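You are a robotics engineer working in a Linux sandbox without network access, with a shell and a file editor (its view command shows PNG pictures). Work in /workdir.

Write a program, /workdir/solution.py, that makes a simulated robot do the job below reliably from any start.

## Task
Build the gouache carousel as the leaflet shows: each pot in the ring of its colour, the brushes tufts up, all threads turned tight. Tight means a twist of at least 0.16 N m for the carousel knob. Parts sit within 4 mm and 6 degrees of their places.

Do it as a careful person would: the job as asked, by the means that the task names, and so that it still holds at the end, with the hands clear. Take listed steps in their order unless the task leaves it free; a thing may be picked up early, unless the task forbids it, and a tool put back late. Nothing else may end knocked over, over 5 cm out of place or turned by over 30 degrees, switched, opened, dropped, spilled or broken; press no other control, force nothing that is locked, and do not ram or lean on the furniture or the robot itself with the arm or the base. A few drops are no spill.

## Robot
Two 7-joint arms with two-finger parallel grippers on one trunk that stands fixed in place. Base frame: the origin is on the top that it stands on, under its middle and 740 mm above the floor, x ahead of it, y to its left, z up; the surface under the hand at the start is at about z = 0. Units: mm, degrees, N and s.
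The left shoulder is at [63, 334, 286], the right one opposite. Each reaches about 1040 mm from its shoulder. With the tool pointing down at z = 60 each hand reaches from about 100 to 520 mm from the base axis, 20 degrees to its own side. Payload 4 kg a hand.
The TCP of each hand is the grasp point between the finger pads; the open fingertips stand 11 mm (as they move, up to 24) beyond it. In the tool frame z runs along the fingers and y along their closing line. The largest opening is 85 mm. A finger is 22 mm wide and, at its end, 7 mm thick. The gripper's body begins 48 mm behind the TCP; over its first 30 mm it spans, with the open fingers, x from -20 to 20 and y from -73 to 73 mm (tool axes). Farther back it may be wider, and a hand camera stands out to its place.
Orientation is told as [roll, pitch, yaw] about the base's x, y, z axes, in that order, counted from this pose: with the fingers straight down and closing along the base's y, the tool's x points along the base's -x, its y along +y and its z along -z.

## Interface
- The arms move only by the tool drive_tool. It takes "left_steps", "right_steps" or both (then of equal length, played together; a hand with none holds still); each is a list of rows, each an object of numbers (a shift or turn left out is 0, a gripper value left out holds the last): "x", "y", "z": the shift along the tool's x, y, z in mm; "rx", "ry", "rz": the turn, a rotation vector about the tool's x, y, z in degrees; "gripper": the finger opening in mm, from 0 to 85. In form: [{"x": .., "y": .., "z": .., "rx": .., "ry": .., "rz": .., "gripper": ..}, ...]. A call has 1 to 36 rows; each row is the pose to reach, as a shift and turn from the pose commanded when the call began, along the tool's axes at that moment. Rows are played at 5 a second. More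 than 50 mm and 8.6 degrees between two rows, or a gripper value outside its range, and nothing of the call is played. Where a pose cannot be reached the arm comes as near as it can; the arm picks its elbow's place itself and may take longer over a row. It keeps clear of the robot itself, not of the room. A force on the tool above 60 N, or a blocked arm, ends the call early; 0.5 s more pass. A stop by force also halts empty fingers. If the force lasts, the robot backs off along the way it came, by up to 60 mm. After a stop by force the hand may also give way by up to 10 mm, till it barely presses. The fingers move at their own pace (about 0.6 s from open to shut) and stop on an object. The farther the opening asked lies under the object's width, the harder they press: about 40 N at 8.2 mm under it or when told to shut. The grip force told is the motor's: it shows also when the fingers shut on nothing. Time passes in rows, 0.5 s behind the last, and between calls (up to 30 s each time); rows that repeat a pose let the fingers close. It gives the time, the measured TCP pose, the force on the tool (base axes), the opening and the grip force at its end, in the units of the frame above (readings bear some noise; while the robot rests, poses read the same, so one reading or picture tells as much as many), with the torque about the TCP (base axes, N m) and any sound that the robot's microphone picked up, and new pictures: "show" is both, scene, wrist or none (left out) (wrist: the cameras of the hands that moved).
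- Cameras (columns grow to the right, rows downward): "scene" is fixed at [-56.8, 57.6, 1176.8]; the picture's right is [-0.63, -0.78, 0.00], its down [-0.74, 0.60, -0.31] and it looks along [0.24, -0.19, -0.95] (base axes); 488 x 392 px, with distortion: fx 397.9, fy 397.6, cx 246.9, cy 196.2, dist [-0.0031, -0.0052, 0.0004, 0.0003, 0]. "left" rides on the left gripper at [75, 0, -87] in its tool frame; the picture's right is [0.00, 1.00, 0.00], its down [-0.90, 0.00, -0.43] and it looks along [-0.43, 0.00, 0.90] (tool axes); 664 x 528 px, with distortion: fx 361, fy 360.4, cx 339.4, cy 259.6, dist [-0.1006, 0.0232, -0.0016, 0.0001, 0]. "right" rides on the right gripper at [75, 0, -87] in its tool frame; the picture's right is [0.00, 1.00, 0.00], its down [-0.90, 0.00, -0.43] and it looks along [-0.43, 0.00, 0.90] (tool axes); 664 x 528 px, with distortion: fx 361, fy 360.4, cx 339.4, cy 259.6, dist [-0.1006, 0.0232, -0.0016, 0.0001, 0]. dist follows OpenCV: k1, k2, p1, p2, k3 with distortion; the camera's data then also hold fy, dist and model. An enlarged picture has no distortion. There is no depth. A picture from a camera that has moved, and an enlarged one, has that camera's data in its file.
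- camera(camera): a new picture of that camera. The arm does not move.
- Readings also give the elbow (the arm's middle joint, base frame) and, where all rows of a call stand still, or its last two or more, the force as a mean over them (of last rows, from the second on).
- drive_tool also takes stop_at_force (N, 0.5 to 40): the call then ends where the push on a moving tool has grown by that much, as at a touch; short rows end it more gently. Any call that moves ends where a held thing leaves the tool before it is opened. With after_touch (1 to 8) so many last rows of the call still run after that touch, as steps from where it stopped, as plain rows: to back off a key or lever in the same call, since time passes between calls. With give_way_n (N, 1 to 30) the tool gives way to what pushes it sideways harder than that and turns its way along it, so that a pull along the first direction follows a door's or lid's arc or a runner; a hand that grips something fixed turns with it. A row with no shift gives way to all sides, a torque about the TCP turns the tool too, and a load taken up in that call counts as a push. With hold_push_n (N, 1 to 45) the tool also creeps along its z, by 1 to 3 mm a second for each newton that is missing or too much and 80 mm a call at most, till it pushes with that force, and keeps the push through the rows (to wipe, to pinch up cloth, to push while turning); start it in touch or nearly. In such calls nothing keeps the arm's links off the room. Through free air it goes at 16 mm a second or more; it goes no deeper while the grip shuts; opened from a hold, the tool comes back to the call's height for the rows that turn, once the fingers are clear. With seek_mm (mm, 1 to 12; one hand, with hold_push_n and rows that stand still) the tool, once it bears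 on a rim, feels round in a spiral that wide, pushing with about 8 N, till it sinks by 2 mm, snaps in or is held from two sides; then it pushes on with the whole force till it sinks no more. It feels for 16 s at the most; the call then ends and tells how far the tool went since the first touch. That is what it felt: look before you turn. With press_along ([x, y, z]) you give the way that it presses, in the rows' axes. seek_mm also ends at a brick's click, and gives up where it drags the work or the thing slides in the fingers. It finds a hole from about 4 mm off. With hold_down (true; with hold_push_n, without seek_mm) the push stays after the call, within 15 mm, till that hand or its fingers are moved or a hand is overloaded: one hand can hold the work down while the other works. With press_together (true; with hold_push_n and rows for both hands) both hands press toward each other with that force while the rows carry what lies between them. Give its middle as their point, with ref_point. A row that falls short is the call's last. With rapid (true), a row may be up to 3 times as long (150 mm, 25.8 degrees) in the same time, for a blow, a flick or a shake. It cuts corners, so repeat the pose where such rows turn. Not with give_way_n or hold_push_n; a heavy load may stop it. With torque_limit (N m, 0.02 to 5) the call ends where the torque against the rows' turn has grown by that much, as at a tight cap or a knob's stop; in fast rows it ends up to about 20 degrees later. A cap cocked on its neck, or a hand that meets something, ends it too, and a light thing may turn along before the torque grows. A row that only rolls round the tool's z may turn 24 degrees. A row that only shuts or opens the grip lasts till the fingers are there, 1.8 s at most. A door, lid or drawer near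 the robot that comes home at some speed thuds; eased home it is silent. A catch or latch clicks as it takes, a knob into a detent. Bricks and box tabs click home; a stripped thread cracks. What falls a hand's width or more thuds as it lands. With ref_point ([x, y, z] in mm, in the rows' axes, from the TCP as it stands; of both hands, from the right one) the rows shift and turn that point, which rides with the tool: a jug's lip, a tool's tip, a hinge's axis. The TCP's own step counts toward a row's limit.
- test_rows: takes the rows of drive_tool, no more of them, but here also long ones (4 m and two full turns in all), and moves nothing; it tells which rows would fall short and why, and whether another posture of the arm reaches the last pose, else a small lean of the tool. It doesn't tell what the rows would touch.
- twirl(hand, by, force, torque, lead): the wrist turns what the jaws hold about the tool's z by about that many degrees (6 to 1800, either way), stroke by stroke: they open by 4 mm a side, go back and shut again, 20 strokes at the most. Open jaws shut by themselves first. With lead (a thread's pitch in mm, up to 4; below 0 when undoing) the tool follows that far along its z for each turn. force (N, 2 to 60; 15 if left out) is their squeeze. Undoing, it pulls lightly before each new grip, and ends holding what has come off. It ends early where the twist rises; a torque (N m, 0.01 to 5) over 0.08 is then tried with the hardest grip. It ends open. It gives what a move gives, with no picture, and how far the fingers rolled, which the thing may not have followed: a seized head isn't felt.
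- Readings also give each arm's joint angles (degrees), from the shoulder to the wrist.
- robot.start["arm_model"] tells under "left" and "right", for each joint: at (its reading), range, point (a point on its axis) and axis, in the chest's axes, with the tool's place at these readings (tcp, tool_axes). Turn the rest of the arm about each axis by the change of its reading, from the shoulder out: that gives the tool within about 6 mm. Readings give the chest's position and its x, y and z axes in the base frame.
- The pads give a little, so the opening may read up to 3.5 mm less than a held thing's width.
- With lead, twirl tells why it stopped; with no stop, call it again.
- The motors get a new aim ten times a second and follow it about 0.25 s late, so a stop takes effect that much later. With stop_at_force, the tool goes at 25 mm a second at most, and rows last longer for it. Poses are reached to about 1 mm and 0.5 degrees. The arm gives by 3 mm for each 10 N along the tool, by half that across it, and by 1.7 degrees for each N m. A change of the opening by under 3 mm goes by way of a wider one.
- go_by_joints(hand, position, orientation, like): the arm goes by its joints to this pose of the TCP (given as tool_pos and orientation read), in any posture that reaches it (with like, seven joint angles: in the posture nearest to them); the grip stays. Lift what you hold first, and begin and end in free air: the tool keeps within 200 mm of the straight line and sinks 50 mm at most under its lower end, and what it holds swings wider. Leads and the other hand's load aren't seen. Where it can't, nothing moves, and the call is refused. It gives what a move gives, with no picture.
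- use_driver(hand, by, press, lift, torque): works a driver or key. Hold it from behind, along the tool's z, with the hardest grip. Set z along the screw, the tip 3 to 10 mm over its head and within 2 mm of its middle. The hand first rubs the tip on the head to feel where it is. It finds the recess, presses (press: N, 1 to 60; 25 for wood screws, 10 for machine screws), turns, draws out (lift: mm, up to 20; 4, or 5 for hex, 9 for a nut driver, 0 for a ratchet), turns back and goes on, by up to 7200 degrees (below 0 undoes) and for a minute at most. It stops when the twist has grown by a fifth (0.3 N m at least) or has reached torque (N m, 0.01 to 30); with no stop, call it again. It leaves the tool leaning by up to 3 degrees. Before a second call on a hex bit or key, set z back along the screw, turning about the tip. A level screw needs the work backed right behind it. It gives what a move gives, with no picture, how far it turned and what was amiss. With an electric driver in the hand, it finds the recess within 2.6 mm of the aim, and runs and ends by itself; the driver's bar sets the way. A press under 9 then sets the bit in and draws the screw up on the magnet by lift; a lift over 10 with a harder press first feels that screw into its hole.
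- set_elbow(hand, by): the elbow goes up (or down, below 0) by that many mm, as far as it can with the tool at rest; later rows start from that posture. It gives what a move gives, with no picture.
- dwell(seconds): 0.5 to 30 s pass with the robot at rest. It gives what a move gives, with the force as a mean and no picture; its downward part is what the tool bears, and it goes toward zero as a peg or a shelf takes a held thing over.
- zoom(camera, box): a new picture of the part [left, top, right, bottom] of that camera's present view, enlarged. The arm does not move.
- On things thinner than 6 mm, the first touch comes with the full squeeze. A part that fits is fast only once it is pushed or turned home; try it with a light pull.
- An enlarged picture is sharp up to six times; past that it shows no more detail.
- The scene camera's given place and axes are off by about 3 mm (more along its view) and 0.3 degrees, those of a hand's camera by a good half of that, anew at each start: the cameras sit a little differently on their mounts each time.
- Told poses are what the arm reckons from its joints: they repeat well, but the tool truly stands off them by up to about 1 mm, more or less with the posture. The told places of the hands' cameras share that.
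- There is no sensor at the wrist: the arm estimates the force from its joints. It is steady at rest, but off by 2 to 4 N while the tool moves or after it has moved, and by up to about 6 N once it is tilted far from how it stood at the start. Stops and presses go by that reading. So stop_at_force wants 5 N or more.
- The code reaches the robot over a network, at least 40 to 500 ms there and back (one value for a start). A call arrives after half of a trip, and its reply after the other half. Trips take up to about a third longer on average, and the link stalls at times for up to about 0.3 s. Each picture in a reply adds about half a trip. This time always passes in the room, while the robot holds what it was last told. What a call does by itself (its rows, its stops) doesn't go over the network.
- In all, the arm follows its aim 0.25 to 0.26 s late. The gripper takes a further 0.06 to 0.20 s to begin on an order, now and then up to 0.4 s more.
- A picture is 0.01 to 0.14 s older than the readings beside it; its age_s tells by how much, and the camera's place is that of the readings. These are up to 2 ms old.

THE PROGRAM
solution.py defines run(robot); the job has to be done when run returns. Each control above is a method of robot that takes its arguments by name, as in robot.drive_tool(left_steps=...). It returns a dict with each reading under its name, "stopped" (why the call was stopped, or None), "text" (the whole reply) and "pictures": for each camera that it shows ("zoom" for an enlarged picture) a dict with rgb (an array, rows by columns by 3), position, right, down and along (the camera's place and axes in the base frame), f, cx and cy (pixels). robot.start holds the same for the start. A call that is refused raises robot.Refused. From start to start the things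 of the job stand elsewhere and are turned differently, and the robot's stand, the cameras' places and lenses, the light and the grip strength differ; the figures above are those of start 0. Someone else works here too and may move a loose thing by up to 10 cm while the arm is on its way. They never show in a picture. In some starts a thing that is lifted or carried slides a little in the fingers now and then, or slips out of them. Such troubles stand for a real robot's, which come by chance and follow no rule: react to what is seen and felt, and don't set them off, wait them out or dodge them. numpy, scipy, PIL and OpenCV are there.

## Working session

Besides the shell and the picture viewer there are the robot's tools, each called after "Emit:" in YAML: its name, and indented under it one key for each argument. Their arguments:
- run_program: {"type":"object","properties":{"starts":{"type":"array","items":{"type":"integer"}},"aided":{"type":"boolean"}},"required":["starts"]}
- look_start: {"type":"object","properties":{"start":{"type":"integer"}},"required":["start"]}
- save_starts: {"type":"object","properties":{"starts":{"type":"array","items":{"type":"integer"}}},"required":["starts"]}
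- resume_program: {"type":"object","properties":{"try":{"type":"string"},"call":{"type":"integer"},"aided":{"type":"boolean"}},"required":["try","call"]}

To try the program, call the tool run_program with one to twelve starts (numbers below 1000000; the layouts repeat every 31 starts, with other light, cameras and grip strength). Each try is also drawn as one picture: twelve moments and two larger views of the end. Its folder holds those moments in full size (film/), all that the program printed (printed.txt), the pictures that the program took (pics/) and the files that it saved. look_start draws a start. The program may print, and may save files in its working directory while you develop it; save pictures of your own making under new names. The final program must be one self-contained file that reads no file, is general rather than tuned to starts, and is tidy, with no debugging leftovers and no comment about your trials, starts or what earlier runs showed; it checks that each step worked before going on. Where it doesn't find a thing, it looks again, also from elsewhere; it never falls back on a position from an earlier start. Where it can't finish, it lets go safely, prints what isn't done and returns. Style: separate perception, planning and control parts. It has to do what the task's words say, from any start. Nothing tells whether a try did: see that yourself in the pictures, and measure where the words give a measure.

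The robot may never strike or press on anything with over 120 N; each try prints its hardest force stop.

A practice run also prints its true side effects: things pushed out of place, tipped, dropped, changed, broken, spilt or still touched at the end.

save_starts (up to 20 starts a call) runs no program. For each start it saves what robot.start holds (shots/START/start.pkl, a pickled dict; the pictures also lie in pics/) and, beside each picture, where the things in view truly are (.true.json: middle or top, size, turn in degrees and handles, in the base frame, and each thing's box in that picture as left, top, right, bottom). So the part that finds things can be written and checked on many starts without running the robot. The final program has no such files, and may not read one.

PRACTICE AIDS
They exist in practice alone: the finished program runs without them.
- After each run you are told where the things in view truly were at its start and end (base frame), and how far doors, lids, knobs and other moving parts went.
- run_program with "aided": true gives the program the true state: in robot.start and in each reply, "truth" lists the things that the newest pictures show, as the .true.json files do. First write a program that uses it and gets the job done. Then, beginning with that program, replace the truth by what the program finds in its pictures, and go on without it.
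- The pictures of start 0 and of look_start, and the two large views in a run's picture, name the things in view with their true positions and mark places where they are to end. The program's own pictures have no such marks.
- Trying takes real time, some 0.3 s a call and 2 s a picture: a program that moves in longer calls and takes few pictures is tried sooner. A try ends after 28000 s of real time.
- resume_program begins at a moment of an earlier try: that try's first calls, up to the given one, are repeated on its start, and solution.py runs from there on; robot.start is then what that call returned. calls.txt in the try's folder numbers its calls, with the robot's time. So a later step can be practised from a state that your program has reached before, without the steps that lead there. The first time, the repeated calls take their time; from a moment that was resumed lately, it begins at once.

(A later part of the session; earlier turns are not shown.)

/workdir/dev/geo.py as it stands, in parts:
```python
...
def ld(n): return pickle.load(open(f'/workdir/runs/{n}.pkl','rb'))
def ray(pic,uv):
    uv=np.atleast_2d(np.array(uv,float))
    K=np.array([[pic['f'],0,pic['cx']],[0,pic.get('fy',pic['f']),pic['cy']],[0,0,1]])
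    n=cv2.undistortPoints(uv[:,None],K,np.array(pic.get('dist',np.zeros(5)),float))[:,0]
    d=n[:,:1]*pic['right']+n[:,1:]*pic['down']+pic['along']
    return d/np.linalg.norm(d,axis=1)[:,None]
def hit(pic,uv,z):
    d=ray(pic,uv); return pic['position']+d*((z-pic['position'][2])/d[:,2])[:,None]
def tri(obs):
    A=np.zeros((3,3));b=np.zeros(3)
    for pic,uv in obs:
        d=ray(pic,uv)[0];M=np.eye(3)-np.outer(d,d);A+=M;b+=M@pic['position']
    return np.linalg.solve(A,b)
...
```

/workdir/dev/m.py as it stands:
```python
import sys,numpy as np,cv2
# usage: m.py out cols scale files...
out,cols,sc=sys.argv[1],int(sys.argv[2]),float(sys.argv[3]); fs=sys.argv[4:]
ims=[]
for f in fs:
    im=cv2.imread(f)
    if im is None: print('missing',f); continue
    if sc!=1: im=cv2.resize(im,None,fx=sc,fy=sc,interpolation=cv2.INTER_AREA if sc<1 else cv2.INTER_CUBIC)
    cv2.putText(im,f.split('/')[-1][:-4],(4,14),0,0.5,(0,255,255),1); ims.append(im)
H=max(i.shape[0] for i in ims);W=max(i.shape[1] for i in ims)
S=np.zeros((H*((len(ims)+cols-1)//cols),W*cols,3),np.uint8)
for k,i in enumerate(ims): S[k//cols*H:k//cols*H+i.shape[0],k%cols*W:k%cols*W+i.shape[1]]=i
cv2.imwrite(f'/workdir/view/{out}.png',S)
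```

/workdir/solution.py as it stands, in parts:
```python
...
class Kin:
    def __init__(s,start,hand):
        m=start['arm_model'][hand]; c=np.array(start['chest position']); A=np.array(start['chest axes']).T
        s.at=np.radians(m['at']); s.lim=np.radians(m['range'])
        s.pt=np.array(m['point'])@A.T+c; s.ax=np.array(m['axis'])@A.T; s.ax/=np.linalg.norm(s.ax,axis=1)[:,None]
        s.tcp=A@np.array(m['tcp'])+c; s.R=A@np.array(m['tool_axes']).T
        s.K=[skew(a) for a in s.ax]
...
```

View /workdir/view/a.png

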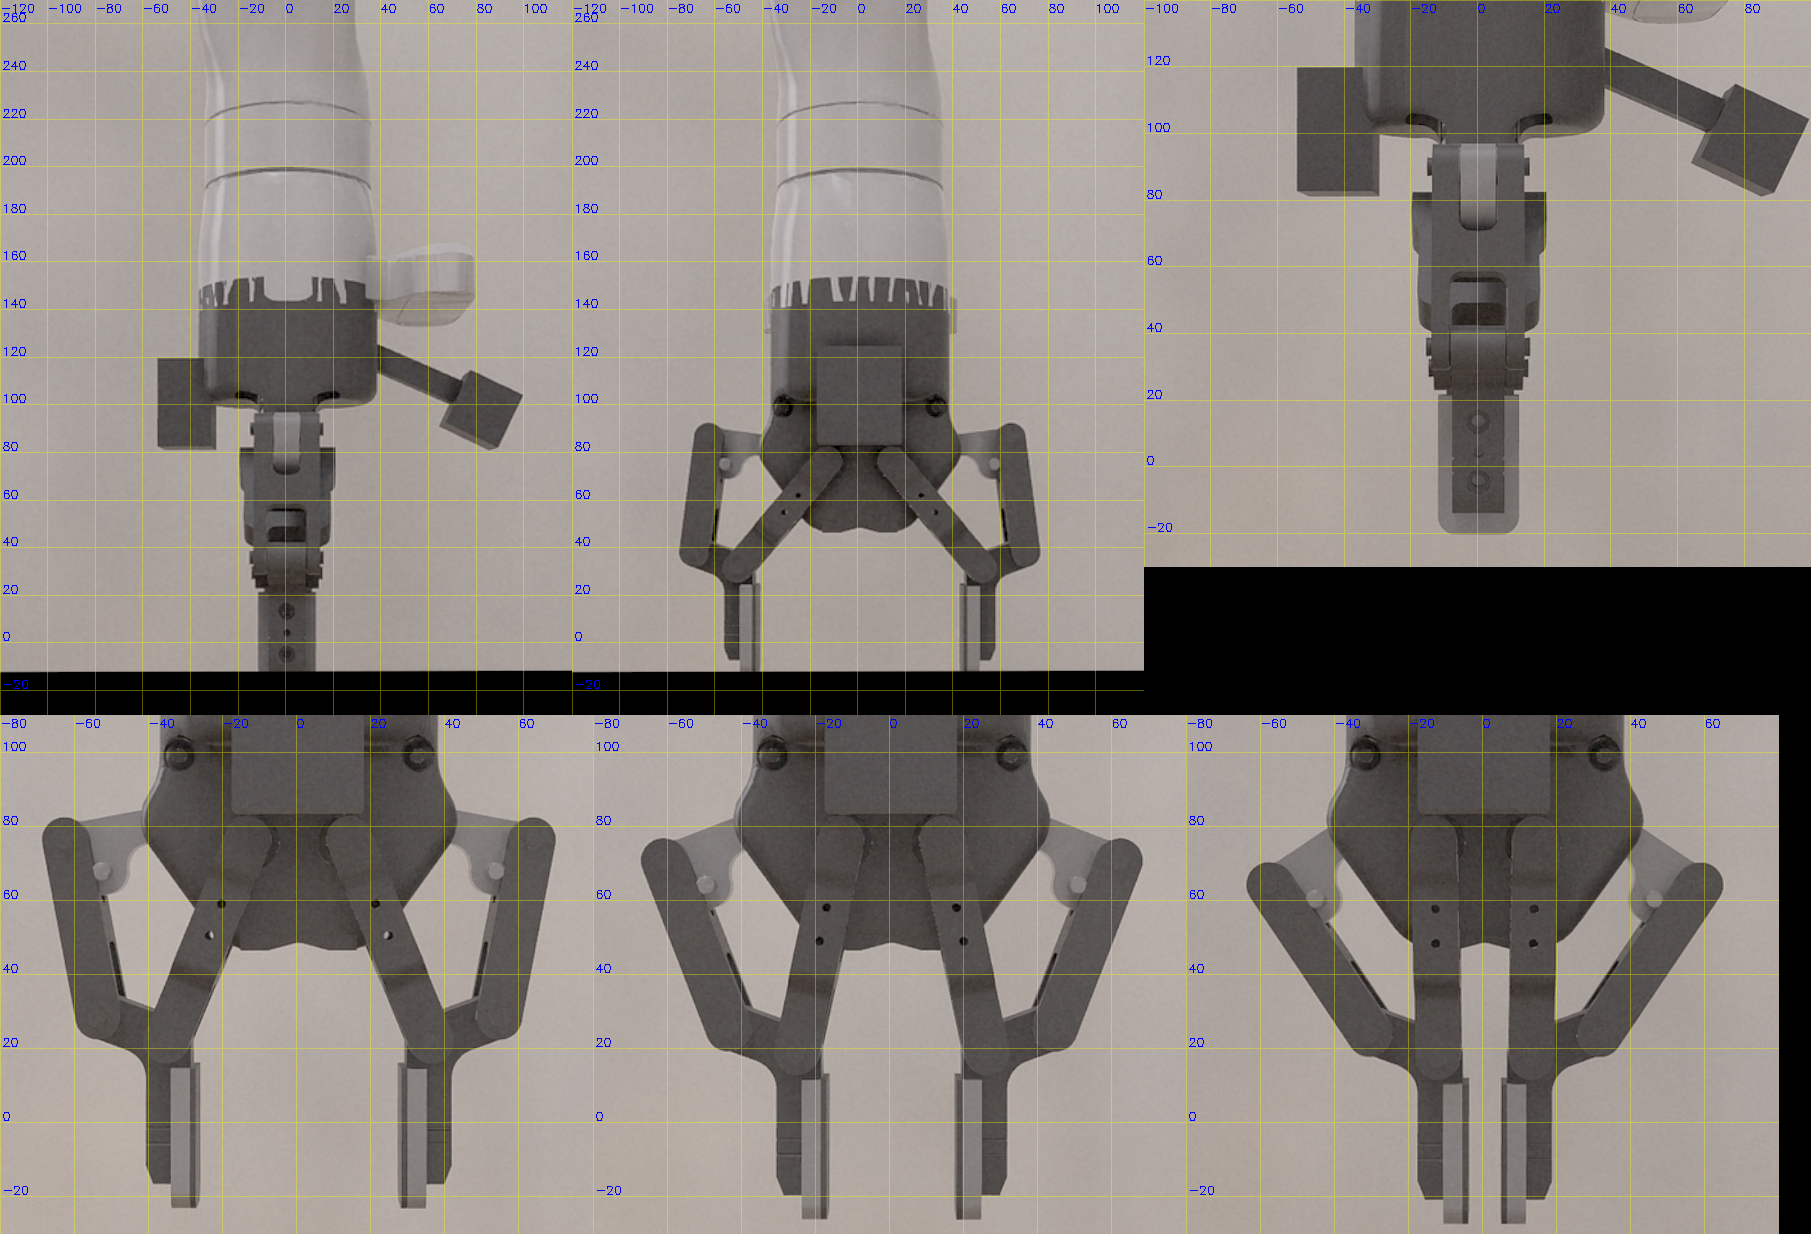

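View /workdir/view/b.png

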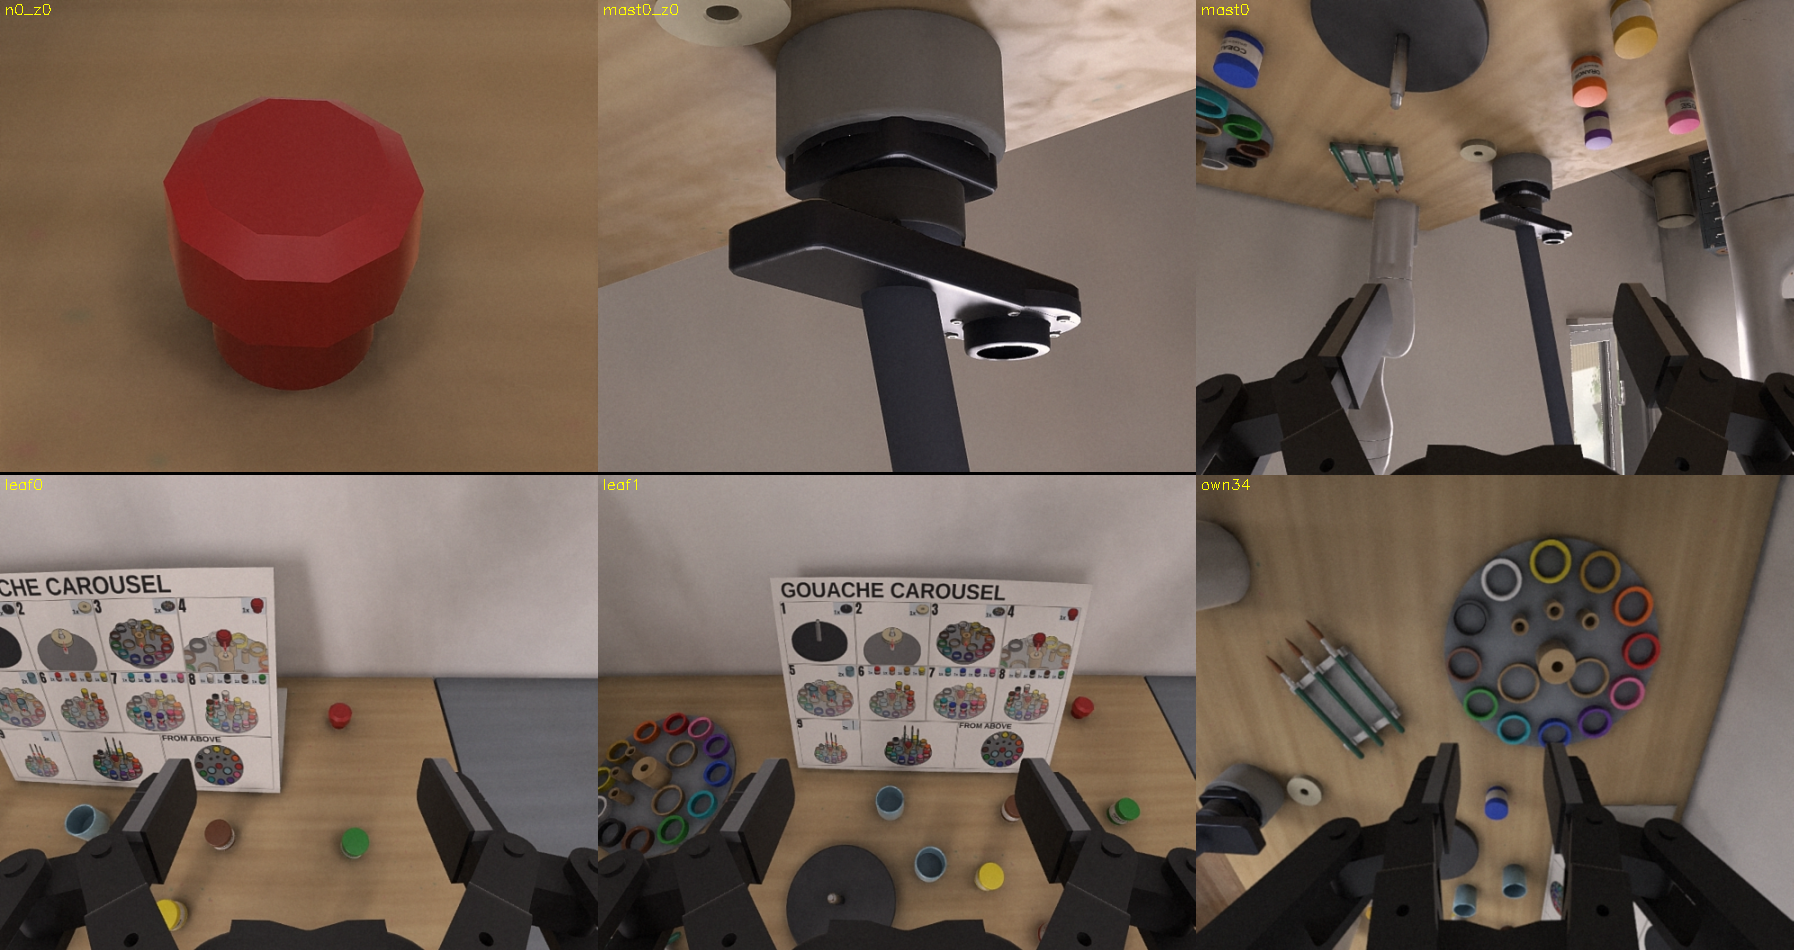

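```bash
cd /workdir; python3 - <<'E'
exec(open('/workdir/dev/geo.py').read())
L=lambda n:ld('007_start0/'+n)
s=1/0.9
def px(k,u,v): return ((u-598*(k%3))*s,(v-475*(k//3))*s)
l0,l1=L('leaf0'),L('leaf1')
print('leaf top right',tri([(l0,px(3,274,568)),(l1,px(4,1093,585))]))
print('bottom right',hit(l0,px(3,280,792),0),'bottom left',hit(l1,px(4,797,768),0))
print('wall',hit(l0,px(3,400,678),0),hit(l1,px(4,700,677),0), 'table right',hit(l0,px(3,436,679),0))
n=L('n0_z0')
top=tri([(n,px(0,294,166)),(ld('006_start0/n1'),(243,131)),(ld('006_start0/n0'),((1364-1062)/.8,47/.8))]);print('knob top',top)
v=top[:2]-n['position'][:2];v/=np.linalg.norm(v)
def zat(uv,r):
    d=ray(n,uv)[0]; t=((top[:2]-v*r-n['position'][:2])@v)/(d[:2]@v); return (n['position']+t*d)[2]
print('width',np.linalg.norm(hit(n,px(0,164,183),top[2]-4)-hit(n,px(0,424,191),top[2]-4)),'topw',np.linalg.norm(hit(n,px(0,192,160),top[2])-hit(n,px(0,396,167),top[2])),'neck',np.linalg.norm(hit(n,px(0,214,330),2)-hit(n,px(0,374,330),2)))
print('z',zat(px(0,290,235),15.2),zat(px(0,288,281),19),zat(px(0,290,347),19),zat(px(0,293,390),14))
m=L('mast0');m0=ld('006_start0/mast0');m1=ld('006_start0/mast1'); z=L('mast0_z0')
def onY(p,uv,y): d=ray(p,uv)[0]; return p['position']+d*(y-p['position'][1])/d[1]
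print('pole',onY(m,px(2,1526,227),0),onY(m,px(2,1564,443),0),onY(m1,(469,20),0),onY(m1,(494,480),0))
print('plate',onY(z,px(1,730,230),25),onY(z,px(1,730,272),25),onY(z,px(1,805,205),-25),onY(z,px(1,815,245),-25),onY(z,px(1,1080,320),0))
print('foot',hit(z,px(1,778,50),0),hit(z,px(1,1000,55),0),hit(z,px(1,890,10),0))
print('pole w',np.linalg.norm(onY(z,px(1,864,300),0)-onY(z,px(1,938,300),0)))
d=pickle.load(open('/workdir/shots/6/start.pkl','rb'))['pictures']['scene']
print('pole6',onY(d,(1166-976,596-392),0),onY(d,(1120-976,432-392),0),onY(d,(1131-976,402-392),0),onY(d,(1145-976,400-392),0))
d=pickle.load(open('/workdir/shots/15/start.pkl','rb'))['pictures']['scene']
print('pole15',onY(d,(1638-1464,228),0),onY(d,(1573-1464,92),0),onY(d,(1574-1464,56),0),onY(d,(1591-1464,60),0))
E
```

```text
leaf top right [ 625.29 -445.56  266.08]
bottom right [[ 479.41 -440.94    0.  ]] bottom left [[488.66 -16.95   0.  ]]
wall [[ 696.4  -652.84    0.  ]] [[692.52 233.48   0.  ]] table right [[ 694.4  -720.69    0.  ]]
knob top [ 597.83 -533.04   35.15]
width 38.04996172186989 topw 29.469562629994613 neck 25.74400072571682
z 37.26059970133113 32.18621114167914 17.992601402564247 1.5910464389307322
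pole [ -5.6    0.   104.72] [-89.94   0.   449.89] [ -6.12  -0.   103.51] [-168.29    0.    809.94]
plate [72.03 25.   88.24] [ 71.72  25.   105.84] [ 79.12 -25.    92.34] [ 73.95 -25.   106.71] [-142.52    0.     91.18]
foot [[46.69 24.02  0.  ]] [[-25.77 -41.09  -0.  ]] [[ 38.44 -33.45   0.  ]]
pole w 49.43945431483473
pole6 [ -4.34   0.   116.63] [-159.23    0.    726.53] [-115.82    0.    829.2 ] [-64.82   0.   838.41]
pole15 [12.59  0.   69.95] [-148.52    0.    729.65] [-125.21    0.    838.91] [-74.53   0.   811.33]
```

```bash
cd /workdir; mkdir -p src; cat > src/1_model.py <<'E'
"""Builds the gouache carousel with two arms.

Parts of this file: model (what the parts and the robot look like), perception
(pictures to poses), planning (grasps, views and paths), control (moving a hand)
and the job itself. Lengths are in mm and angles in degrees unless a name says
otherwise.
"""
import itertools
import math

import cv2
import numpy as np
from scipy.optimize import linear_sum_assignment
from scipy.spatial.transform import Rotation

# =============================================================================
# Model
# =============================================================================

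UP = np.array([0.0, 0.0, 1.0])


class Trouble(Exception):
    """A step did not work out; it may be tried again after a new look."""


class Slipped(Trouble):
    """The held thing has left the fingers."""


class NoWay(Trouble):
    """No free pose or path was found."""


def unit(v):
    v = np.asarray(v, float)
    return v / np.maximum(np.linalg.norm(v, axis=-1, keepdims=True), 1e-9)


def heading(angle):
    a = np.radians(angle)
    return np.stack([np.cos(a), np.sin(a), np.zeros_like(a)], -1)


def azimuth(v):
    return np.degrees(np.arctan2(v[..., 1], v[..., 0]))


def angle_between(a, b):
    return np.degrees(np.arccos(np.clip((unit(a) * unit(b)).sum(-1), -1, 1)))


def turn(axis, angle):
    """Rotation matrices about one axis, for one angle or for an array of them."""
    x, y, z = unit(axis)
    k = np.array([[0, -z, y], [z, 0, -x], [-y, x, 0]])
    a = np.radians(np.asarray(angle, float))[..., None, None]
    return np.eye(3) + np.sin(a) * k + (1 - np.cos(a)) * (k @ k)


def swing(a, b):
    """The least rotation that takes direction a to direction b."""
    axis = np.cross(a, b)
    if np.linalg.norm(axis) < 1e-9:
        axis = np.cross(a, [0.8, 0.6, 0.0])
    return turn(axis, angle_between(a, b))


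class Pose:
    """A place and three axes (the columns of R); both may be stacks of poses."""

    def __init__(self, p, R=None):
        self.p = np.array(p, float)
        self.R = np.eye(3) if R is None else np.array(R, float)

    def __matmul__(self, other):
        return Pose(self.p + (self.R @ other.p[..., None])[..., 0], self.R @ other.R)

    def __getitem__(self, index):
        return Pose(self.p[index], self.R[index])

    def inverse(self):
        back = np.swapaxes(self.R, -1, -2)
        return Pose(-(back @ self.p[..., None])[..., 0], back)

    def apply(self, points):
        points = np.asarray(points, float)
        if points.ndim == 1:
            return self.p + self.R @ points
        return self.p[..., None, :] + points @ np.swapaxes(self.R, -1, -2)

    def shifted(self, by):
        return Pose(self.p + by, self.R)

    def raised(self, by):
        return self.shifted(by * UP)

    @property
    def axis(self):
        return self.R[..., 2]


def tool_axes(yaw, tilt=0.0):
    """Fingers down with the camera towards yaw, then the tips leant to the camera's side."""
    return turn(UP, yaw) @ np.diag([1.0, -1.0, -1.0]) @ turn([0, 1, 0], tilt)


# The parts. Each has its origin in the middle of its foot and z along its axis.
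POT_RADIUS, POT_HEIGHT = 17.0, 40.0
CUP_RADIUS, CUP_HEIGHT = 21.0, 40.0
KNOB_RADIUS, KNOB_HEIGHT = 19.0, 36.0
BEARING_RADIUS, BEARING_HEIGHT = 27.0, 10.0
BASE_RADIUS, BASE_HEIGHT, SPINDLE_SHOULDER, SPINDLE_TOP = 75.0, 12.0, 73.0, 86.0
WHEEL_RADIUS, WHEEL_FLOOR, HUB_RADIUS, HUB_HEIGHT = 130.0, 6.0, 20.0, 50.0
WHEEL_LEVEL = BASE_HEIGHT + BEARING_HEIGHT
BRUSH_RADIUS, BRUSH_HANDLE, BRUSH_LENGTH, BRUSH_ON_RACK = 4.5, 126.0, 178.0, 16.0
LEAFLET_WIDTH, LEAFLET_DEPTH, LEAFLET_HEIGHT = 425.0, 144.0, 268.0
TABLE_LENGTH = 1200.0

# The wheel's seats in its own frame: middle, outer radius and height of the rim.
RING_COLOURS = ("scarlet", "orange", "gold", "lemon", "white", "black",
                "umber", "green", "turquoise", "cobalt", "violet", "rose")
SEATS = {colour: (106.0 * heading(30.0 * i), 21.5, 19.0) for i, colour in enumerate(RING_COLOURS)}
SEATS.update({f"cup ring {i}": (52.0 * heading(a), 25.5, 16.0) for i, a in enumerate((215.0, 325.0))})
SEATS.update({f"tube {i}": (58.0 * heading(a), 9.0, 42.0) for i, a in enumerate((50.0, 90.0, 130.0))})
CUP_SEATS = [name for name in SEATS if name.startswith("cup")]
TUBES = [name for name in SEATS if name.startswith("tube")]
POT_ORDER = ("scarlet", "orange", "gold", "lemon", "turquoise", "cobalt",
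             "violet", "rose", "white", "black", "umber", "green")

# Solids as cylinders along the part's z: (x, y, radius, from, to).
SOLIDS = {
    "pot": [(0, 0, POT_RADIUS, 0, POT_HEIGHT)],
    "cup": [(0, 0, CUP_RADIUS, 0, CUP_HEIGHT)],
    "knob": [(0, 0, KNOB_RADIUS, 0, KNOB_HEIGHT)],
    "bearing": [(0, 0, BEARING_RADIUS, 0, BEARING_HEIGHT)],
    "base": [(0, 0, BASE_RADIUS, 0, BASE_HEIGHT), (0, 0, 6.0, 0, SPINDLE_TOP)],
    "wheel": [(0, 0, WHEEL_RADIUS, 0, WHEEL_FLOOR), (0, 0, HUB_RADIUS, 0, HUB_HEIGHT)]
    + [(at[0], at[1], radius, 0, rim) for at, radius, rim in SEATS.values()],
    "brush": [(0, 0, BRUSH_RADIUS, 0, BRUSH_LENGTH)],
    "rack": [(x, y, 8.0, 0, 19.0) for x in (17.0, 117.0) for y in range(-48, 49, 8)]
    + [(67.0, 0, 66.0, 0, 4.0)],
}


class Thing:
    """One part: where it is (None while unknown) and, once built in, its seat."""

    def __init__(self, kind, name):
        self.kind, self.name = kind, name
        self.pose = None
        self.seat = None

    @property
    def radius(self):
        return SOLIDS[self.kind][0][2]

    @property
    def height(self):
        return max(solid[4] for solid in SOLIDS[self.kind])

    @property
    def middle(self):
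        return self.pose.apply([0, 0, self.height / 2])

    @property
    def upright(self):
        return self.pose.axis[2] > 0.94

    def balls(self):
        """Balls (x, y, z, radius) in the part's frame that together stand for it."""
        out = []
        for x, y, radius, low, high in SOLIDS[self.kind]:
            size = min(radius, (high - low) / 2, 8.0)
            count = max(1, min(24, int((radius - size) * 2 * math.pi / 12)))
            for z in np.linspace(low + size, high - size, max(1, int((high - low) / 12))):
                for offset in (radius - size) * heading(np.arange(count) * 360.0 / count):
                    out.append((x + offset[0], y + offset[1], z, size))
        return np.array(out)


# The hand, in the tool's frame.
CAMERA_AT = np.array([75.0, 0.0, -87.0])
CAMERA_SLANT = 25.5
FULL_OPENING = 85.0


def finger_reach(opening):
    """How far the fingertips stand beyond the TCP at this opening."""
    return math.sqrt(57.15 ** 2 - (opening / 2 - 5.2) ** 2) - 32.3


def hand_balls(opening):
    """Balls (x, y, z, radius) that together stand for the hand at this opening."""
    tip, half = finger_reach(opening), opening / 2
    out = []
    for side in (-1, 1):
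        out += [(x, side * (half + 3.5), tip - z, 3.5)
                for x in (-7.5, 0, 7.5) for z in (3.5, 10, 17, 25, 34)]
        out += [(x, side * (half + y), tip - 1.5, 1.5) for x in (-9.5, 9.5) for y in (1.5, 5.5)]
        out += [(x, side * (half + 10), tip - z, 4.2) for x in (-4, 4) for z in (10, 17, 25, 34)]
        knuckle = np.array([half + 27, tip - 51])
        crank = np.array([56.5 + opening * 0.085, -62 - opening * 0.26])
        for x in (-7, 7):
            out += [(x, side * (half + y), tip - 47, 8) for y in (9, 19)]
            out += [(x, side * y, z, 8) for y, z in np.linspace(knuckle, crank, 5)]
        for y, z in np.linspace([half + 9, tip - 53], [13, -72], 3):
            out += [(x, side * y, z, 7.5) for x in (-12, 12)]
        out += [(0, side * 8, -67, 20), (0, side * 24, -82, 20)]
        out += [(x, side * 14, -53, 6) for x in (-14, 14)]
        out += [(-42, side * 7, z, 15) for z in (-94, -108)]
        out += [(82, side * 4, -98, 20), (60, side * 28, -150, 21)]
    out += [(50, 0, -114, 10), (60, 0, -150, 21)]
    out += [(x, y, -108, 12) for x, y, _ in 27 * heading(np.arange(8) * 45.0)]
    out += [(0, 0, -z, 40) for z in range(135, 290, 30)]
    return np.array(out, float)
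E
cat > src/3_planning.py <<'E'
# =============================================================================
# Planning
# =============================================================================


class Kinematics:
    """One arm's joints. Planned postures keep the elbow up, with the third joint at zero."""

    def __init__(self, start, side):
        model = start["arm_model"][side]
        chest = Pose(start["chest position"], np.array(start["chest axes"]).T)
        self.limits = np.array(model["range"], float)
        self.points = chest.apply(model["point"])
        self.axes = unit(np.array(model["axis"]) @ chest.R.T)
        self.tool = chest @ Pose(model["tcp"], np.array(model["tool_axes"]).T)
        self.tool, self.points, self.axes = self.forward(-np.array(model["at"]))
        self.signs = np.sign(self.axes.sum(1))
        self.shoulder = np.append(self.points[0, :2], self.points[1, 2])
        self.upper, self.fore, self.wrist = np.diff([*self.points[[1, 3, 5], 2], self.tool.p[2]])

    def forward(self, joints):
        """The tool's pose and each joint's place and axis, for a stack of postures."""
        joints = np.asarray(joints, float)
        stack = joints.shape[:-1]
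        frame = Pose(np.zeros(stack + (3,)), np.broadcast_to(np.eye(3), stack + (3, 3)))
        points, axes = [], []
        for i, (point, axis) in enumerate(zip(self.points, self.axes)):
            points.append(frame.apply(point))
            axes.append(frame.R @ axis)
            R = turn(axis, joints[..., i])
            frame = frame @ Pose(point - R @ point, R)
        return frame @ self.tool, np.stack(points, -2), np.stack(axes, -2)

    def inverse(self, pose):
        """Postures for a stack of poses, and the degrees that each has to spare."""
        reach = pose.p - self.wrist * pose.axis - self.shoulder
        span = np.linalg.norm(reach, axis=-1)
        cosine = (span ** 2 - self.upper ** 2 - self.fore ** 2) / (2 * self.upper * self.fore)
        bend = np.arccos(np.clip(cosine, -1, 1))
        lean = np.degrees(np.arctan2(np.hypot(reach[..., 0], reach[..., 1]), reach[..., 2])
                          - np.arctan2(self.fore * np.sin(bend), self.upper + self.fore * np.cos(bend)))
        swivel, bend = azimuth(reach), np.degrees(bend)
        forearm = turn(UP, swivel) @ turn([0, 1, 0], lean + bend)
        rest = np.swapaxes(forearm, -1, -2) @ pose.R @ self.tool.R.T
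        pitch = np.degrees(np.arccos(np.clip(rest[..., 2, 2], -1, 1)))
        roll = np.degrees(np.arctan2(rest[..., 2, 1], -rest[..., 2, 0]))
        joints = self.signs * np.stack([swivel, lean, 0 * lean, bend, azimuth(rest[..., 2]), pitch, roll], -1)
        spare = np.minimum(joints - self.limits[:, 0], self.limits[:, 1] - joints)
        spare = np.minimum((spare - [40, 10, 0, 0, 20, 0, 5]).min(-1), np.minimum(pitch - 12, bend - 18))
        return joints, spare

    def link_balls(self, points):
        """Balls along the upper arm and the forearm, from the joints' places."""
        shoulder, elbow, wrist = (points[..., i, None, :] for i in (1, 3, 5))
        upper = shoulder + np.linspace(0.4, 1, 6)[:, None] * (elbow - shoulder)
        fore = elbow + np.linspace(0.2, 1, 6)[:, None] * (wrist - elbow)
        return np.concatenate([upper, fore], -2), np.array([50] * 5 + [58] + [46] * 5 + [50], float)


def capsule_distance(points, capsules):
    """The distance of points to the nearest capsule (rows of two ends and a radius)."""
    if not len(capsules):
        return np.full(points.shape[:-1], np.inf)
    capsules = np.asarray(capsules, float)
    start, along = capsules[:, :3], capsules[:, 3:6] - capsules[:, :3]
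    length2 = np.maximum((along ** 2).sum(1), 1e-6)
    ahead = points @ along.T - (start * along).sum(1)
    share = np.clip(ahead / length2, 0, 1)
    square = (points ** 2).sum(-1)[..., None] - 2 * points @ start.T + (start ** 2).sum(1)
    return (np.sqrt(np.maximum(square - 2 * share * ahead + share ** 2 * length2, 0)) - capsules[:, 6]).min(-1)


def cylinder_distance(points, cylinders):
    """The distance of points to the nearest standing cylinder (rows of x, y, radius, top)."""
    if not len(cylinders):
        return np.full(points.shape[:-1], np.inf)
    cylinders = np.asarray(cylinders, float)
    out = np.hypot(points[..., :1] - cylinders[:, 0], points[..., 1:2] - cylinders[:, 1]) - cylinders[:, 2]
    over = points[..., 2:] - cylinders[:, 3]
    return (np.hypot(np.maximum(out, 0), np.maximum(over, 0)) + np.minimum(np.maximum(out, over), 0)).min(-1)


class Room:
    """All that a hand can run into: table, walls, leaflet, parts and the robot itself."""

    MAST = [(0, 0, 0, 0, 0, 40, 52), (-115, 0, 98, 52, 0, 98, 34),
            (-5, 0, 105, -165, 0, 760, 27), (-120, -40, 830, -120, 40, 830, 90)]
    FURNITURE_GAP, ROBOT_GAP = 14.0, 8.0

    def __init__(self, hands, things):
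        self.hands, self.things = hands, things
        # Until the walls and the leaflet have been seen, they are taken to be close.
        self.far_wall = max(680.0, max(hand.pose.p[0] for hand in hands) + 120)
        self.left_wall = max(470.0, max(hand.pose.p[1] for hand in hands) + 120)
        self.leaflet = None

    def robot_capsules(self, without=None):
        """The mast, both arms' columns and the moving links of all arms but one."""
        out = list(self.MAST)
        for hand in self.hands:
            x, y, z = hand.arm.shoulder
            out += [(x, y, 0, x, y, 140, 48), (x, y, 210, x, y, z, 58)]
            if hand is not without:
                tool, points, _ = hand.arm.forward(hand.joints)
                ends = [(points[1], points[3], 54), (points[3], points[5], 48)]
                ends += [(tool.apply(a), tool.apply(b), r) for a, b, r in (
                    ([0, 0, -300], [0, 0, -120], 42), ([0, -45, -65], [0, 45, -65], 32),
                    ([-42, 0, -100], [80, 0, -100], 24), ([60, -28, -150], [60, 28, -150], 22))]
                spread = hand.opening / 2 + 7
                ends += [(tool.apply([0, s * spread, -35]), tool.apply([0, s * spread, 12]), 14) for s in (-1, 1)]
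                out += [(*a, *b, r) for a, b, r in ends]
        return out

    def leaflet_distance(self, points):
        if self.leaflet is None:
            return np.full(points.shape[:-1], np.inf)
        front, right, left = self.leaflet
        face = unit([-LEAFLET_HEIGHT, 0, LEAFLET_DEPTH])
        return np.maximum.reduce([(points - [front, 0, 0]) @ face, points[..., 2] - LEAFLET_HEIGHT,
                                  right - points[..., 1], points[..., 1] - left])

    def furniture_distance(self, points):
        return np.minimum.reduce([self.far_wall - points[..., 0], self.left_wall - points[..., 1],
                                  self.leaflet_distance(points)])

    def part_distance(self, points, skip=()):
        cylinders, capsules = [], []
        for thing in self.things:
            if thing.pose is None or thing in skip:
                continue
            for x, y, radius, low, high in SOLIDS[thing.kind]:
                foot, top = thing.pose.apply([[x, y, low], [x, y, high]])
                if abs(thing.pose.axis[2]) > 0.99:
                    cylinders.append((top[0], top[1], radius, max(top[2], foot[2])))
                else:
                    inset = min(0.5 * radius, (high - low) / 2) * thing.pose.axis
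                    capsules.append((*(foot + inset), *(top - inset), 1.1 * radius))
        out = np.full(points.shape[:-1], 200.0)
        low = points[..., 2] < 300
        out[low] = np.minimum(cylinder_distance(points[low], cylinders), capsule_distance(points[low], capsules))
        return out

    def clearance(self, hand, joints, opening, load=None, skip=(), table=True):
        """The least gap round the arm for a stack of postures; load is (thing, pose in the hand)."""
        tool, points, _ = hand.arm.forward(joints)
        balls = hand_balls(opening)
        if load is not None:
            carried = load[0].balls()
            balls = np.vstack([balls, np.c_[load[1].apply(carried[:, :3]), carried[:, 3]]])
            skip = (*skip, load[0])
        links, link_radii = hand.arm.link_balls(points)
        centres = np.concatenate([tool.apply(balls[:, :3]), links], -2)
        radii = np.concatenate([balls[:, 3], link_radii])
        gap = np.minimum.reduce([
            self.furniture_distance(centres) - self.FURNITURE_GAP,
            capsule_distance(centres, self.robot_capsules(without=hand)) - self.ROBOT_GAP,
            self.part_distance(centres, skip), centres[..., 2] + (0 if table else 20)])
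        return (gap - radii).min(-1)

    def in_sight(self, hand, eyes, targets):
        """Whether neither the robot nor the leaflet stands between each eye and its target."""
        share = np.linspace(0.05, 0.95, 19)[:, None]
        points = eyes[..., None, :] + share * (targets - eyes)[..., None, :]
        gap = np.minimum(self.leaflet_distance(points), capsule_distance(points, self.robot_capsules(without=hand)))
        return (gap - 24 * share[:, 0]).min(-1) > 0


class Planner:
    """Chooses postures, paths, viewpoints and free places in a room."""

    TRAVEL_GAP = 12.0

    def __init__(self, room):
        self.room = room
        self.random = np.random.default_rng(0)

    def rate(self, hand, poses, opening, rises=(0,), **how):
        """For a stack of poses, each also raised by the given heights: posture and least gap.

        The gap is minus infinity where a joint would come too near its limit."""
        joints, spare = zip(*(hand.arm.inverse(poses.raised(rise)) for rise in rises))
        joints = np.array(joints)
        steady = np.abs(np.diff(joints, axis=0)).max((0, 2), initial=0) < 45
        usable = np.flatnonzero((np.min(spare, 0) > 3) & steady)
        gap = np.full(len(poses.p), -np.inf)
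        for chunk in np.array_split(usable, len(usable) // 60 + 1):
            if len(chunk):
                gap[chunk] = self.room.clearance(hand, joints[:, chunk], opening, **how).min(0)
        return joints[-1], gap

    def path(self, hand, goal):
        """Postures that lead the arm to the goal posture by free straight joint moves."""
        def gaps(postures):
            return self.room.clearance(hand, np.asarray(postures), hand.opening, hand.load)

        start = hand.joints
        start_gap, goal_gap = gaps([start, goal])
        if goal_gap < 1:
            raise NoWay("the goal is not free")

        def free(a, b):
            postures = np.linspace(a, b, 3 + int(np.abs(b - a).max() / 2.0))
            need = np.full(len(postures), self.TRAVEL_GAP)
            for end, gap in ((start, start_gap), (goal, goal_gap)):
                need = np.minimum(need, gap - 1 + 0.5 * np.maximum(np.abs(postures - end).max(1) - 4, 0))
            return all((gaps(postures[part]) >= need[part]).all() for part in (np.s_[::5], np.s_[:]))

        def lifted(posture, rise):
            joints, spare = hand.arm.inverse(hand.arm.forward(posture)[0].raised(rise))
            return joints if spare > 1 and np.abs(joints - posture).max() < 70 else posture

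        def routes():
            yield [goal]
            for rise in (25, 50, 90, 150, 230):
                first, last = lifted(start, rise), lifted(goal, rise)
                yield [lifted((start + goal) / 2, rise), goal]
                yield [first, goal]
                yield [last, goal]
                yield [first, last, goal]
            for attempt in range(400):
                rise = self.random.choice([40, 90, 160])
                spread = np.array([25, 15, 0, 20, 25, 25, 50]) * (0.4 + attempt / 300)
                via = start + self.random.uniform(0.2, 0.8) * (goal - start) + self.random.normal(0, 1, 7) * spread
                via, spare = hand.arm.inverse(hand.arm.forward(via)[0])
                if spare > 3 and gaps([via])[0] > self.TRAVEL_GAP:
                    yield [via, goal]
                    yield [lifted(start, rise), via, lifted(goal, rise), goal]

        for route in routes():
            legs = [(a, b) for a, b in zip([start] + route, route) if b is goal or np.abs(b - a).max() > 0.5]
            if all(free(a, b) for a, b in legs):
                return [posture for a, b in legs for posture in self.hops(hand, a, b)]
        raise NoWay("no free path")

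    def hops(self, hand, a, b):
        """Splits a joint move until the tool stays near the chord of each piece."""
        places = hand.arm.forward(np.linspace(a, b, 15))[0].p
        stray = capsule_distance(places, [(*places[0], *places[-1], 0)]).max()
        sink = min(places[0, 2], places[-1, 2]) - places[:, 2].min()
        if stray < 130 and sink < 30 and np.abs(b - a).max() < 170:
            return [b]
        return self.hops(hand, a, (a + b) / 2) + self.hops(hand, (a + b) / 2, b)

    def viewpoints(self, hand, target, distance, slants=(0, 12, 25, 38), bearing=None, shun=()):
        """Tool poses from which the hand's camera sees the target, as (cost, pose), best first.

        The slant is that of the line of sight. It should run along the given bearing,
        either way, and should not come from near the eyes to be shunned."""
        yaw, slant, far = (a.ravel() for a in np.meshgrid(
            np.arange(0, 360, 15.0), [s * sign for s in slants for sign in (-1, 1)], [1.0, 1.25, 0.85]))
        aim = CAMERA_SLANT - 11.0
        axes = tool_axes(yaw, aim + slant)
        sight = axes @ turn([0, 1, 0], -aim)[:, 2]
        eyes = target - (far * distance)[:, None] * sight
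        poses = Pose(eyes - axes @ CAMERA_AT, axes)
        joints, gap = self.rate(hand, poses, hand.opening, load=hand.load)
        cost = np.abs(slant) + 60 * np.abs(far - 1) + 0.3 * np.abs(joints - hand.joints).max(1)
        if bearing is not None:
            cost += 120 * np.sin(np.radians(yaw - bearing)) ** 2
        for eye in shun:
            cost += 4 * np.maximum(30 - angle_between(eye - target, -sight), 0)
        good = np.flatnonzero((gap > self.TRAVEL_GAP + 6) & self.room.in_sight(hand, eyes, target))
        return [(cost[i], poses[i]) for i in good[np.argsort(cost[good])]]
E
cat > src/4_control.py <<'E'
# =============================================================================
# Control
# =============================================================================

REST_AXES = np.diag([-1.0, 1.0, -1.0])


class Hand:
    """One arm with its gripper and camera: its newest readings and its moves."""

    def __init__(self, robot, side):
        self.robot, self.side = robot, side
        self.arm = Kinematics(robot.start, side)
        self.mount = Pose(np.zeros(3))
        self.load = None
        self.partner = None
        self.read(robot.start)

    def read(self, reply):
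        axes = Rotation.from_euler("xyz", reply[f"{self.side}_orientation"], degrees=True).as_matrix()
        self.pose = Pose(reply[f"{self.side}_tool_pos"], axes @ REST_AXES)
        self.joints = np.array(reply[f"{self.side}_joint angles"], float)
        self.opening = float(np.clip(reply[f"{self.side}_grip_width"], 0, FULL_OPENING))
        self.force = np.array(reply[f"{self.side}_force"], float)
        self.torque = np.array(reply[f"{self.side}_ft_torque"], float)

    def call(self, control, **arguments):
        try:
            reply = getattr(self.robot, control)(**arguments)
        except self.robot.Refused as refusal:
            raise NoWay(f"{control} was refused: {refusal}") from refusal
        self.read(reply)
        self.partner.read(reply)
        return reply

    def rows_to(self, pose, step):
        shift = self.pose.R.T @ (pose.p - self.pose.p)
        twist = Rotation.from_matrix(self.pose.R.T @ pose.R).as_rotvec(degrees=True)
        count = max(1, math.ceil(max(np.linalg.norm(shift) / step, np.linalg.norm(twist) / 7)))
        return [dict(zip(("x", "y", "z", "rx", "ry", "rz"), (np.r_[shift, twist] * share).tolist()))
                for share in np.linspace(0, 1, min(count, 34) + 1)[1:]]

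    def drive(self, rows, **options):
        return self.call("drive_tool", **{f"{self.side}_steps": rows}, **options)

    def line(self, pose, step=30.0, **options):
        """Moves the tool straight to the pose; tells why it stopped short, or None."""
        rows = self.rows_to(pose, step)
        return self.drive(rows + rows[-1:], **options)["stopped"]

    def can_follow(self, pose):
        reply = self.robot.test_rows(**{f"{self.side}_steps": self.rows_to(pose, 25.0)})
        return "every row is in reach" in reply["text"]

    def set_opening(self, opening):
        self.drive([{"gripper": float(np.clip(opening, 0, FULL_OPENING))}] * 2)

    def hop(self, joints):
        """One straight joint move to the posture; tells why it stopped short, or None."""
        pose = self.arm.forward(joints)[0]
        angles = Rotation.from_matrix(pose.R @ REST_AXES.T).as_euler("xyz", degrees=True)
        return self.call("go_by_joints", hand=self.side, position=pose.p.tolist(),
                         orientation=angles.tolist(), like=joints.tolist())["stopped"]
E
cat > dev/build.py <<'E'
import sys,glob
parts=[open(f).read() for f in sorted(glob.glob('/workdir/src/[0-9]_*.py'))]
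extra=[open(f).read() for f in sys.argv[1:]]
open('/workdir/solution.py','w').write('\n\n'.join(parts+extra))
E
cat > dev/survey0.py <<'E'
import pickle
def run(robot):
    L,R=Hand(robot,'left'),Hand(robot,'right'); L.partner,R.partner=R,L
    room=Room([L,R],[]); pl=Planner(room); shots=[]
    def go(h,az,r,z,tilt):
        p=h.arm.shoulder*[1,1,0]+r*heading(az)+z*UP
        q,sp=h.arm.inverse(Pose(p,tool_axes(az,tilt)))
        for j in pl.path(h,q): print(h.side,j.round(),sp.round(),h.hop(j),h.joints,h.pose.p)
    def snap(h):
        r=h.call('camera',camera=h.side); shots.append(dict(side=h.side,pic=r['pictures'][h.side],q=[L.joints,R.joints],pose=(h.pose.p,h.pose.R),truth=r.get('truth')))
    for h in (L,R): h.line(h.pose.raised(max(0,350-h.pose.p[2])))
    go(L,5,340,350,-8); snap(L)
    go(L,5,390,370,25); snap(L)
    go(R,-50,330,350,-8); snap(R)
    go(R,0,340,350,-8); snap(R)
    go(R,0,390,370,25); snap(R)
    go(R,40,470,370,22); snap(R)
    go(R,55,360,350,-12); snap(R)
    go(R,-20,330,350,0)
    go(L,-50,370,350,-10); snap(L)
    go(L,-35,470,370,22); snap(L)
    pickle.dump(dict(start={k:v for k,v in robot.start.items()},shots=shots),open('survey.pkl','wb'))
E
python3 dev/build.py dev/survey0.py; cat > dev/fake.py <<'E'
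import pickle,numpy as np
class Fake:
    class Refused(Exception): pass
    def __init__(s,n): s.start=pickle.load(open(f'/workdir/shots/{n}/start.pkl','rb')) if isinstance(n,int) else n
E
python3 - <<'E'
import time
exec(open('/workdir/solution.py').read()); exec(open('/workdir/dev/fake.py').read())
np.set_printoptions(precision=1,suppress=True,linewidth=150)
for s in range(31):
    r=Fake(s); L,R=Hand(r,'left'),Hand(r,'right'); room=Room([L,R],[]); pl=Planner(room); out=[]; t=time.time()
    if s==0:
        q,sp=L.arm.inverse(Pose([431,56,111],tool_axes(80,55))); print(q,sp,L.arm.forward(q)[0].p)
        q,sp=R.arm.inverse(Pose([350,0,300],tool_axes(-90,-60))); print(q,sp,R.arm.forward(q)[0].p)
    for h,az,rr,z,tilt in [(L,5,340,350,-8),(L,5,390,370,25),(R,-50,330,350,-8),(R,0,340,350,-8),(R,0,390,370,25),(R,40,470,370,22),(R,55,360,350,-12),(R,-20,330,350,0),(L,-50,370,350,-10),(L,-35,470,370,22)]:
        q,sp=h.arm.inverse(Pose(h.arm.shoulder*[1,1,0]+rr*heading(az)+z*UP,tool_axes(az,tilt)))
        try: out.append((len(pl.path(h,q)),int(sp)))
        except NoWay as e: out.append(str(e))
        h.joints=q
    if s<3 or any(isinstance(o,str) for o in out): print(s,out,time.time()-t)
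E
```

```text
[  58.    61.9    0.    66.5   33.5   96.9 -148.1] 20.062385670006734 [430.   55.6 110.8]
[ 12.   13.   -0.  127.1 -77.8  60.  -46.4] 17.942447581307107 [349.9   1.3 300.3]
0 [(1, 27), (1, 38), (1, 27), (1, 27), (1, 38), (1, 47), (1, 22), (1, 35), (1, 23), (1, 47)] 0.1269059181213379
1 [(1, 27), (1, 38), (1, 27), (1, 27), (1, 38), (1, 47), (1, 22), (1, 35), (1, 23), (1, 47)] 0.11217117309570312
2 [(1, 27), (1, 38), (1, 27), (1, 27), (1, 38), (1, 47), (1, 22), (1, 35), (1, 23), (1, 47)] 0.12013101577758789
```

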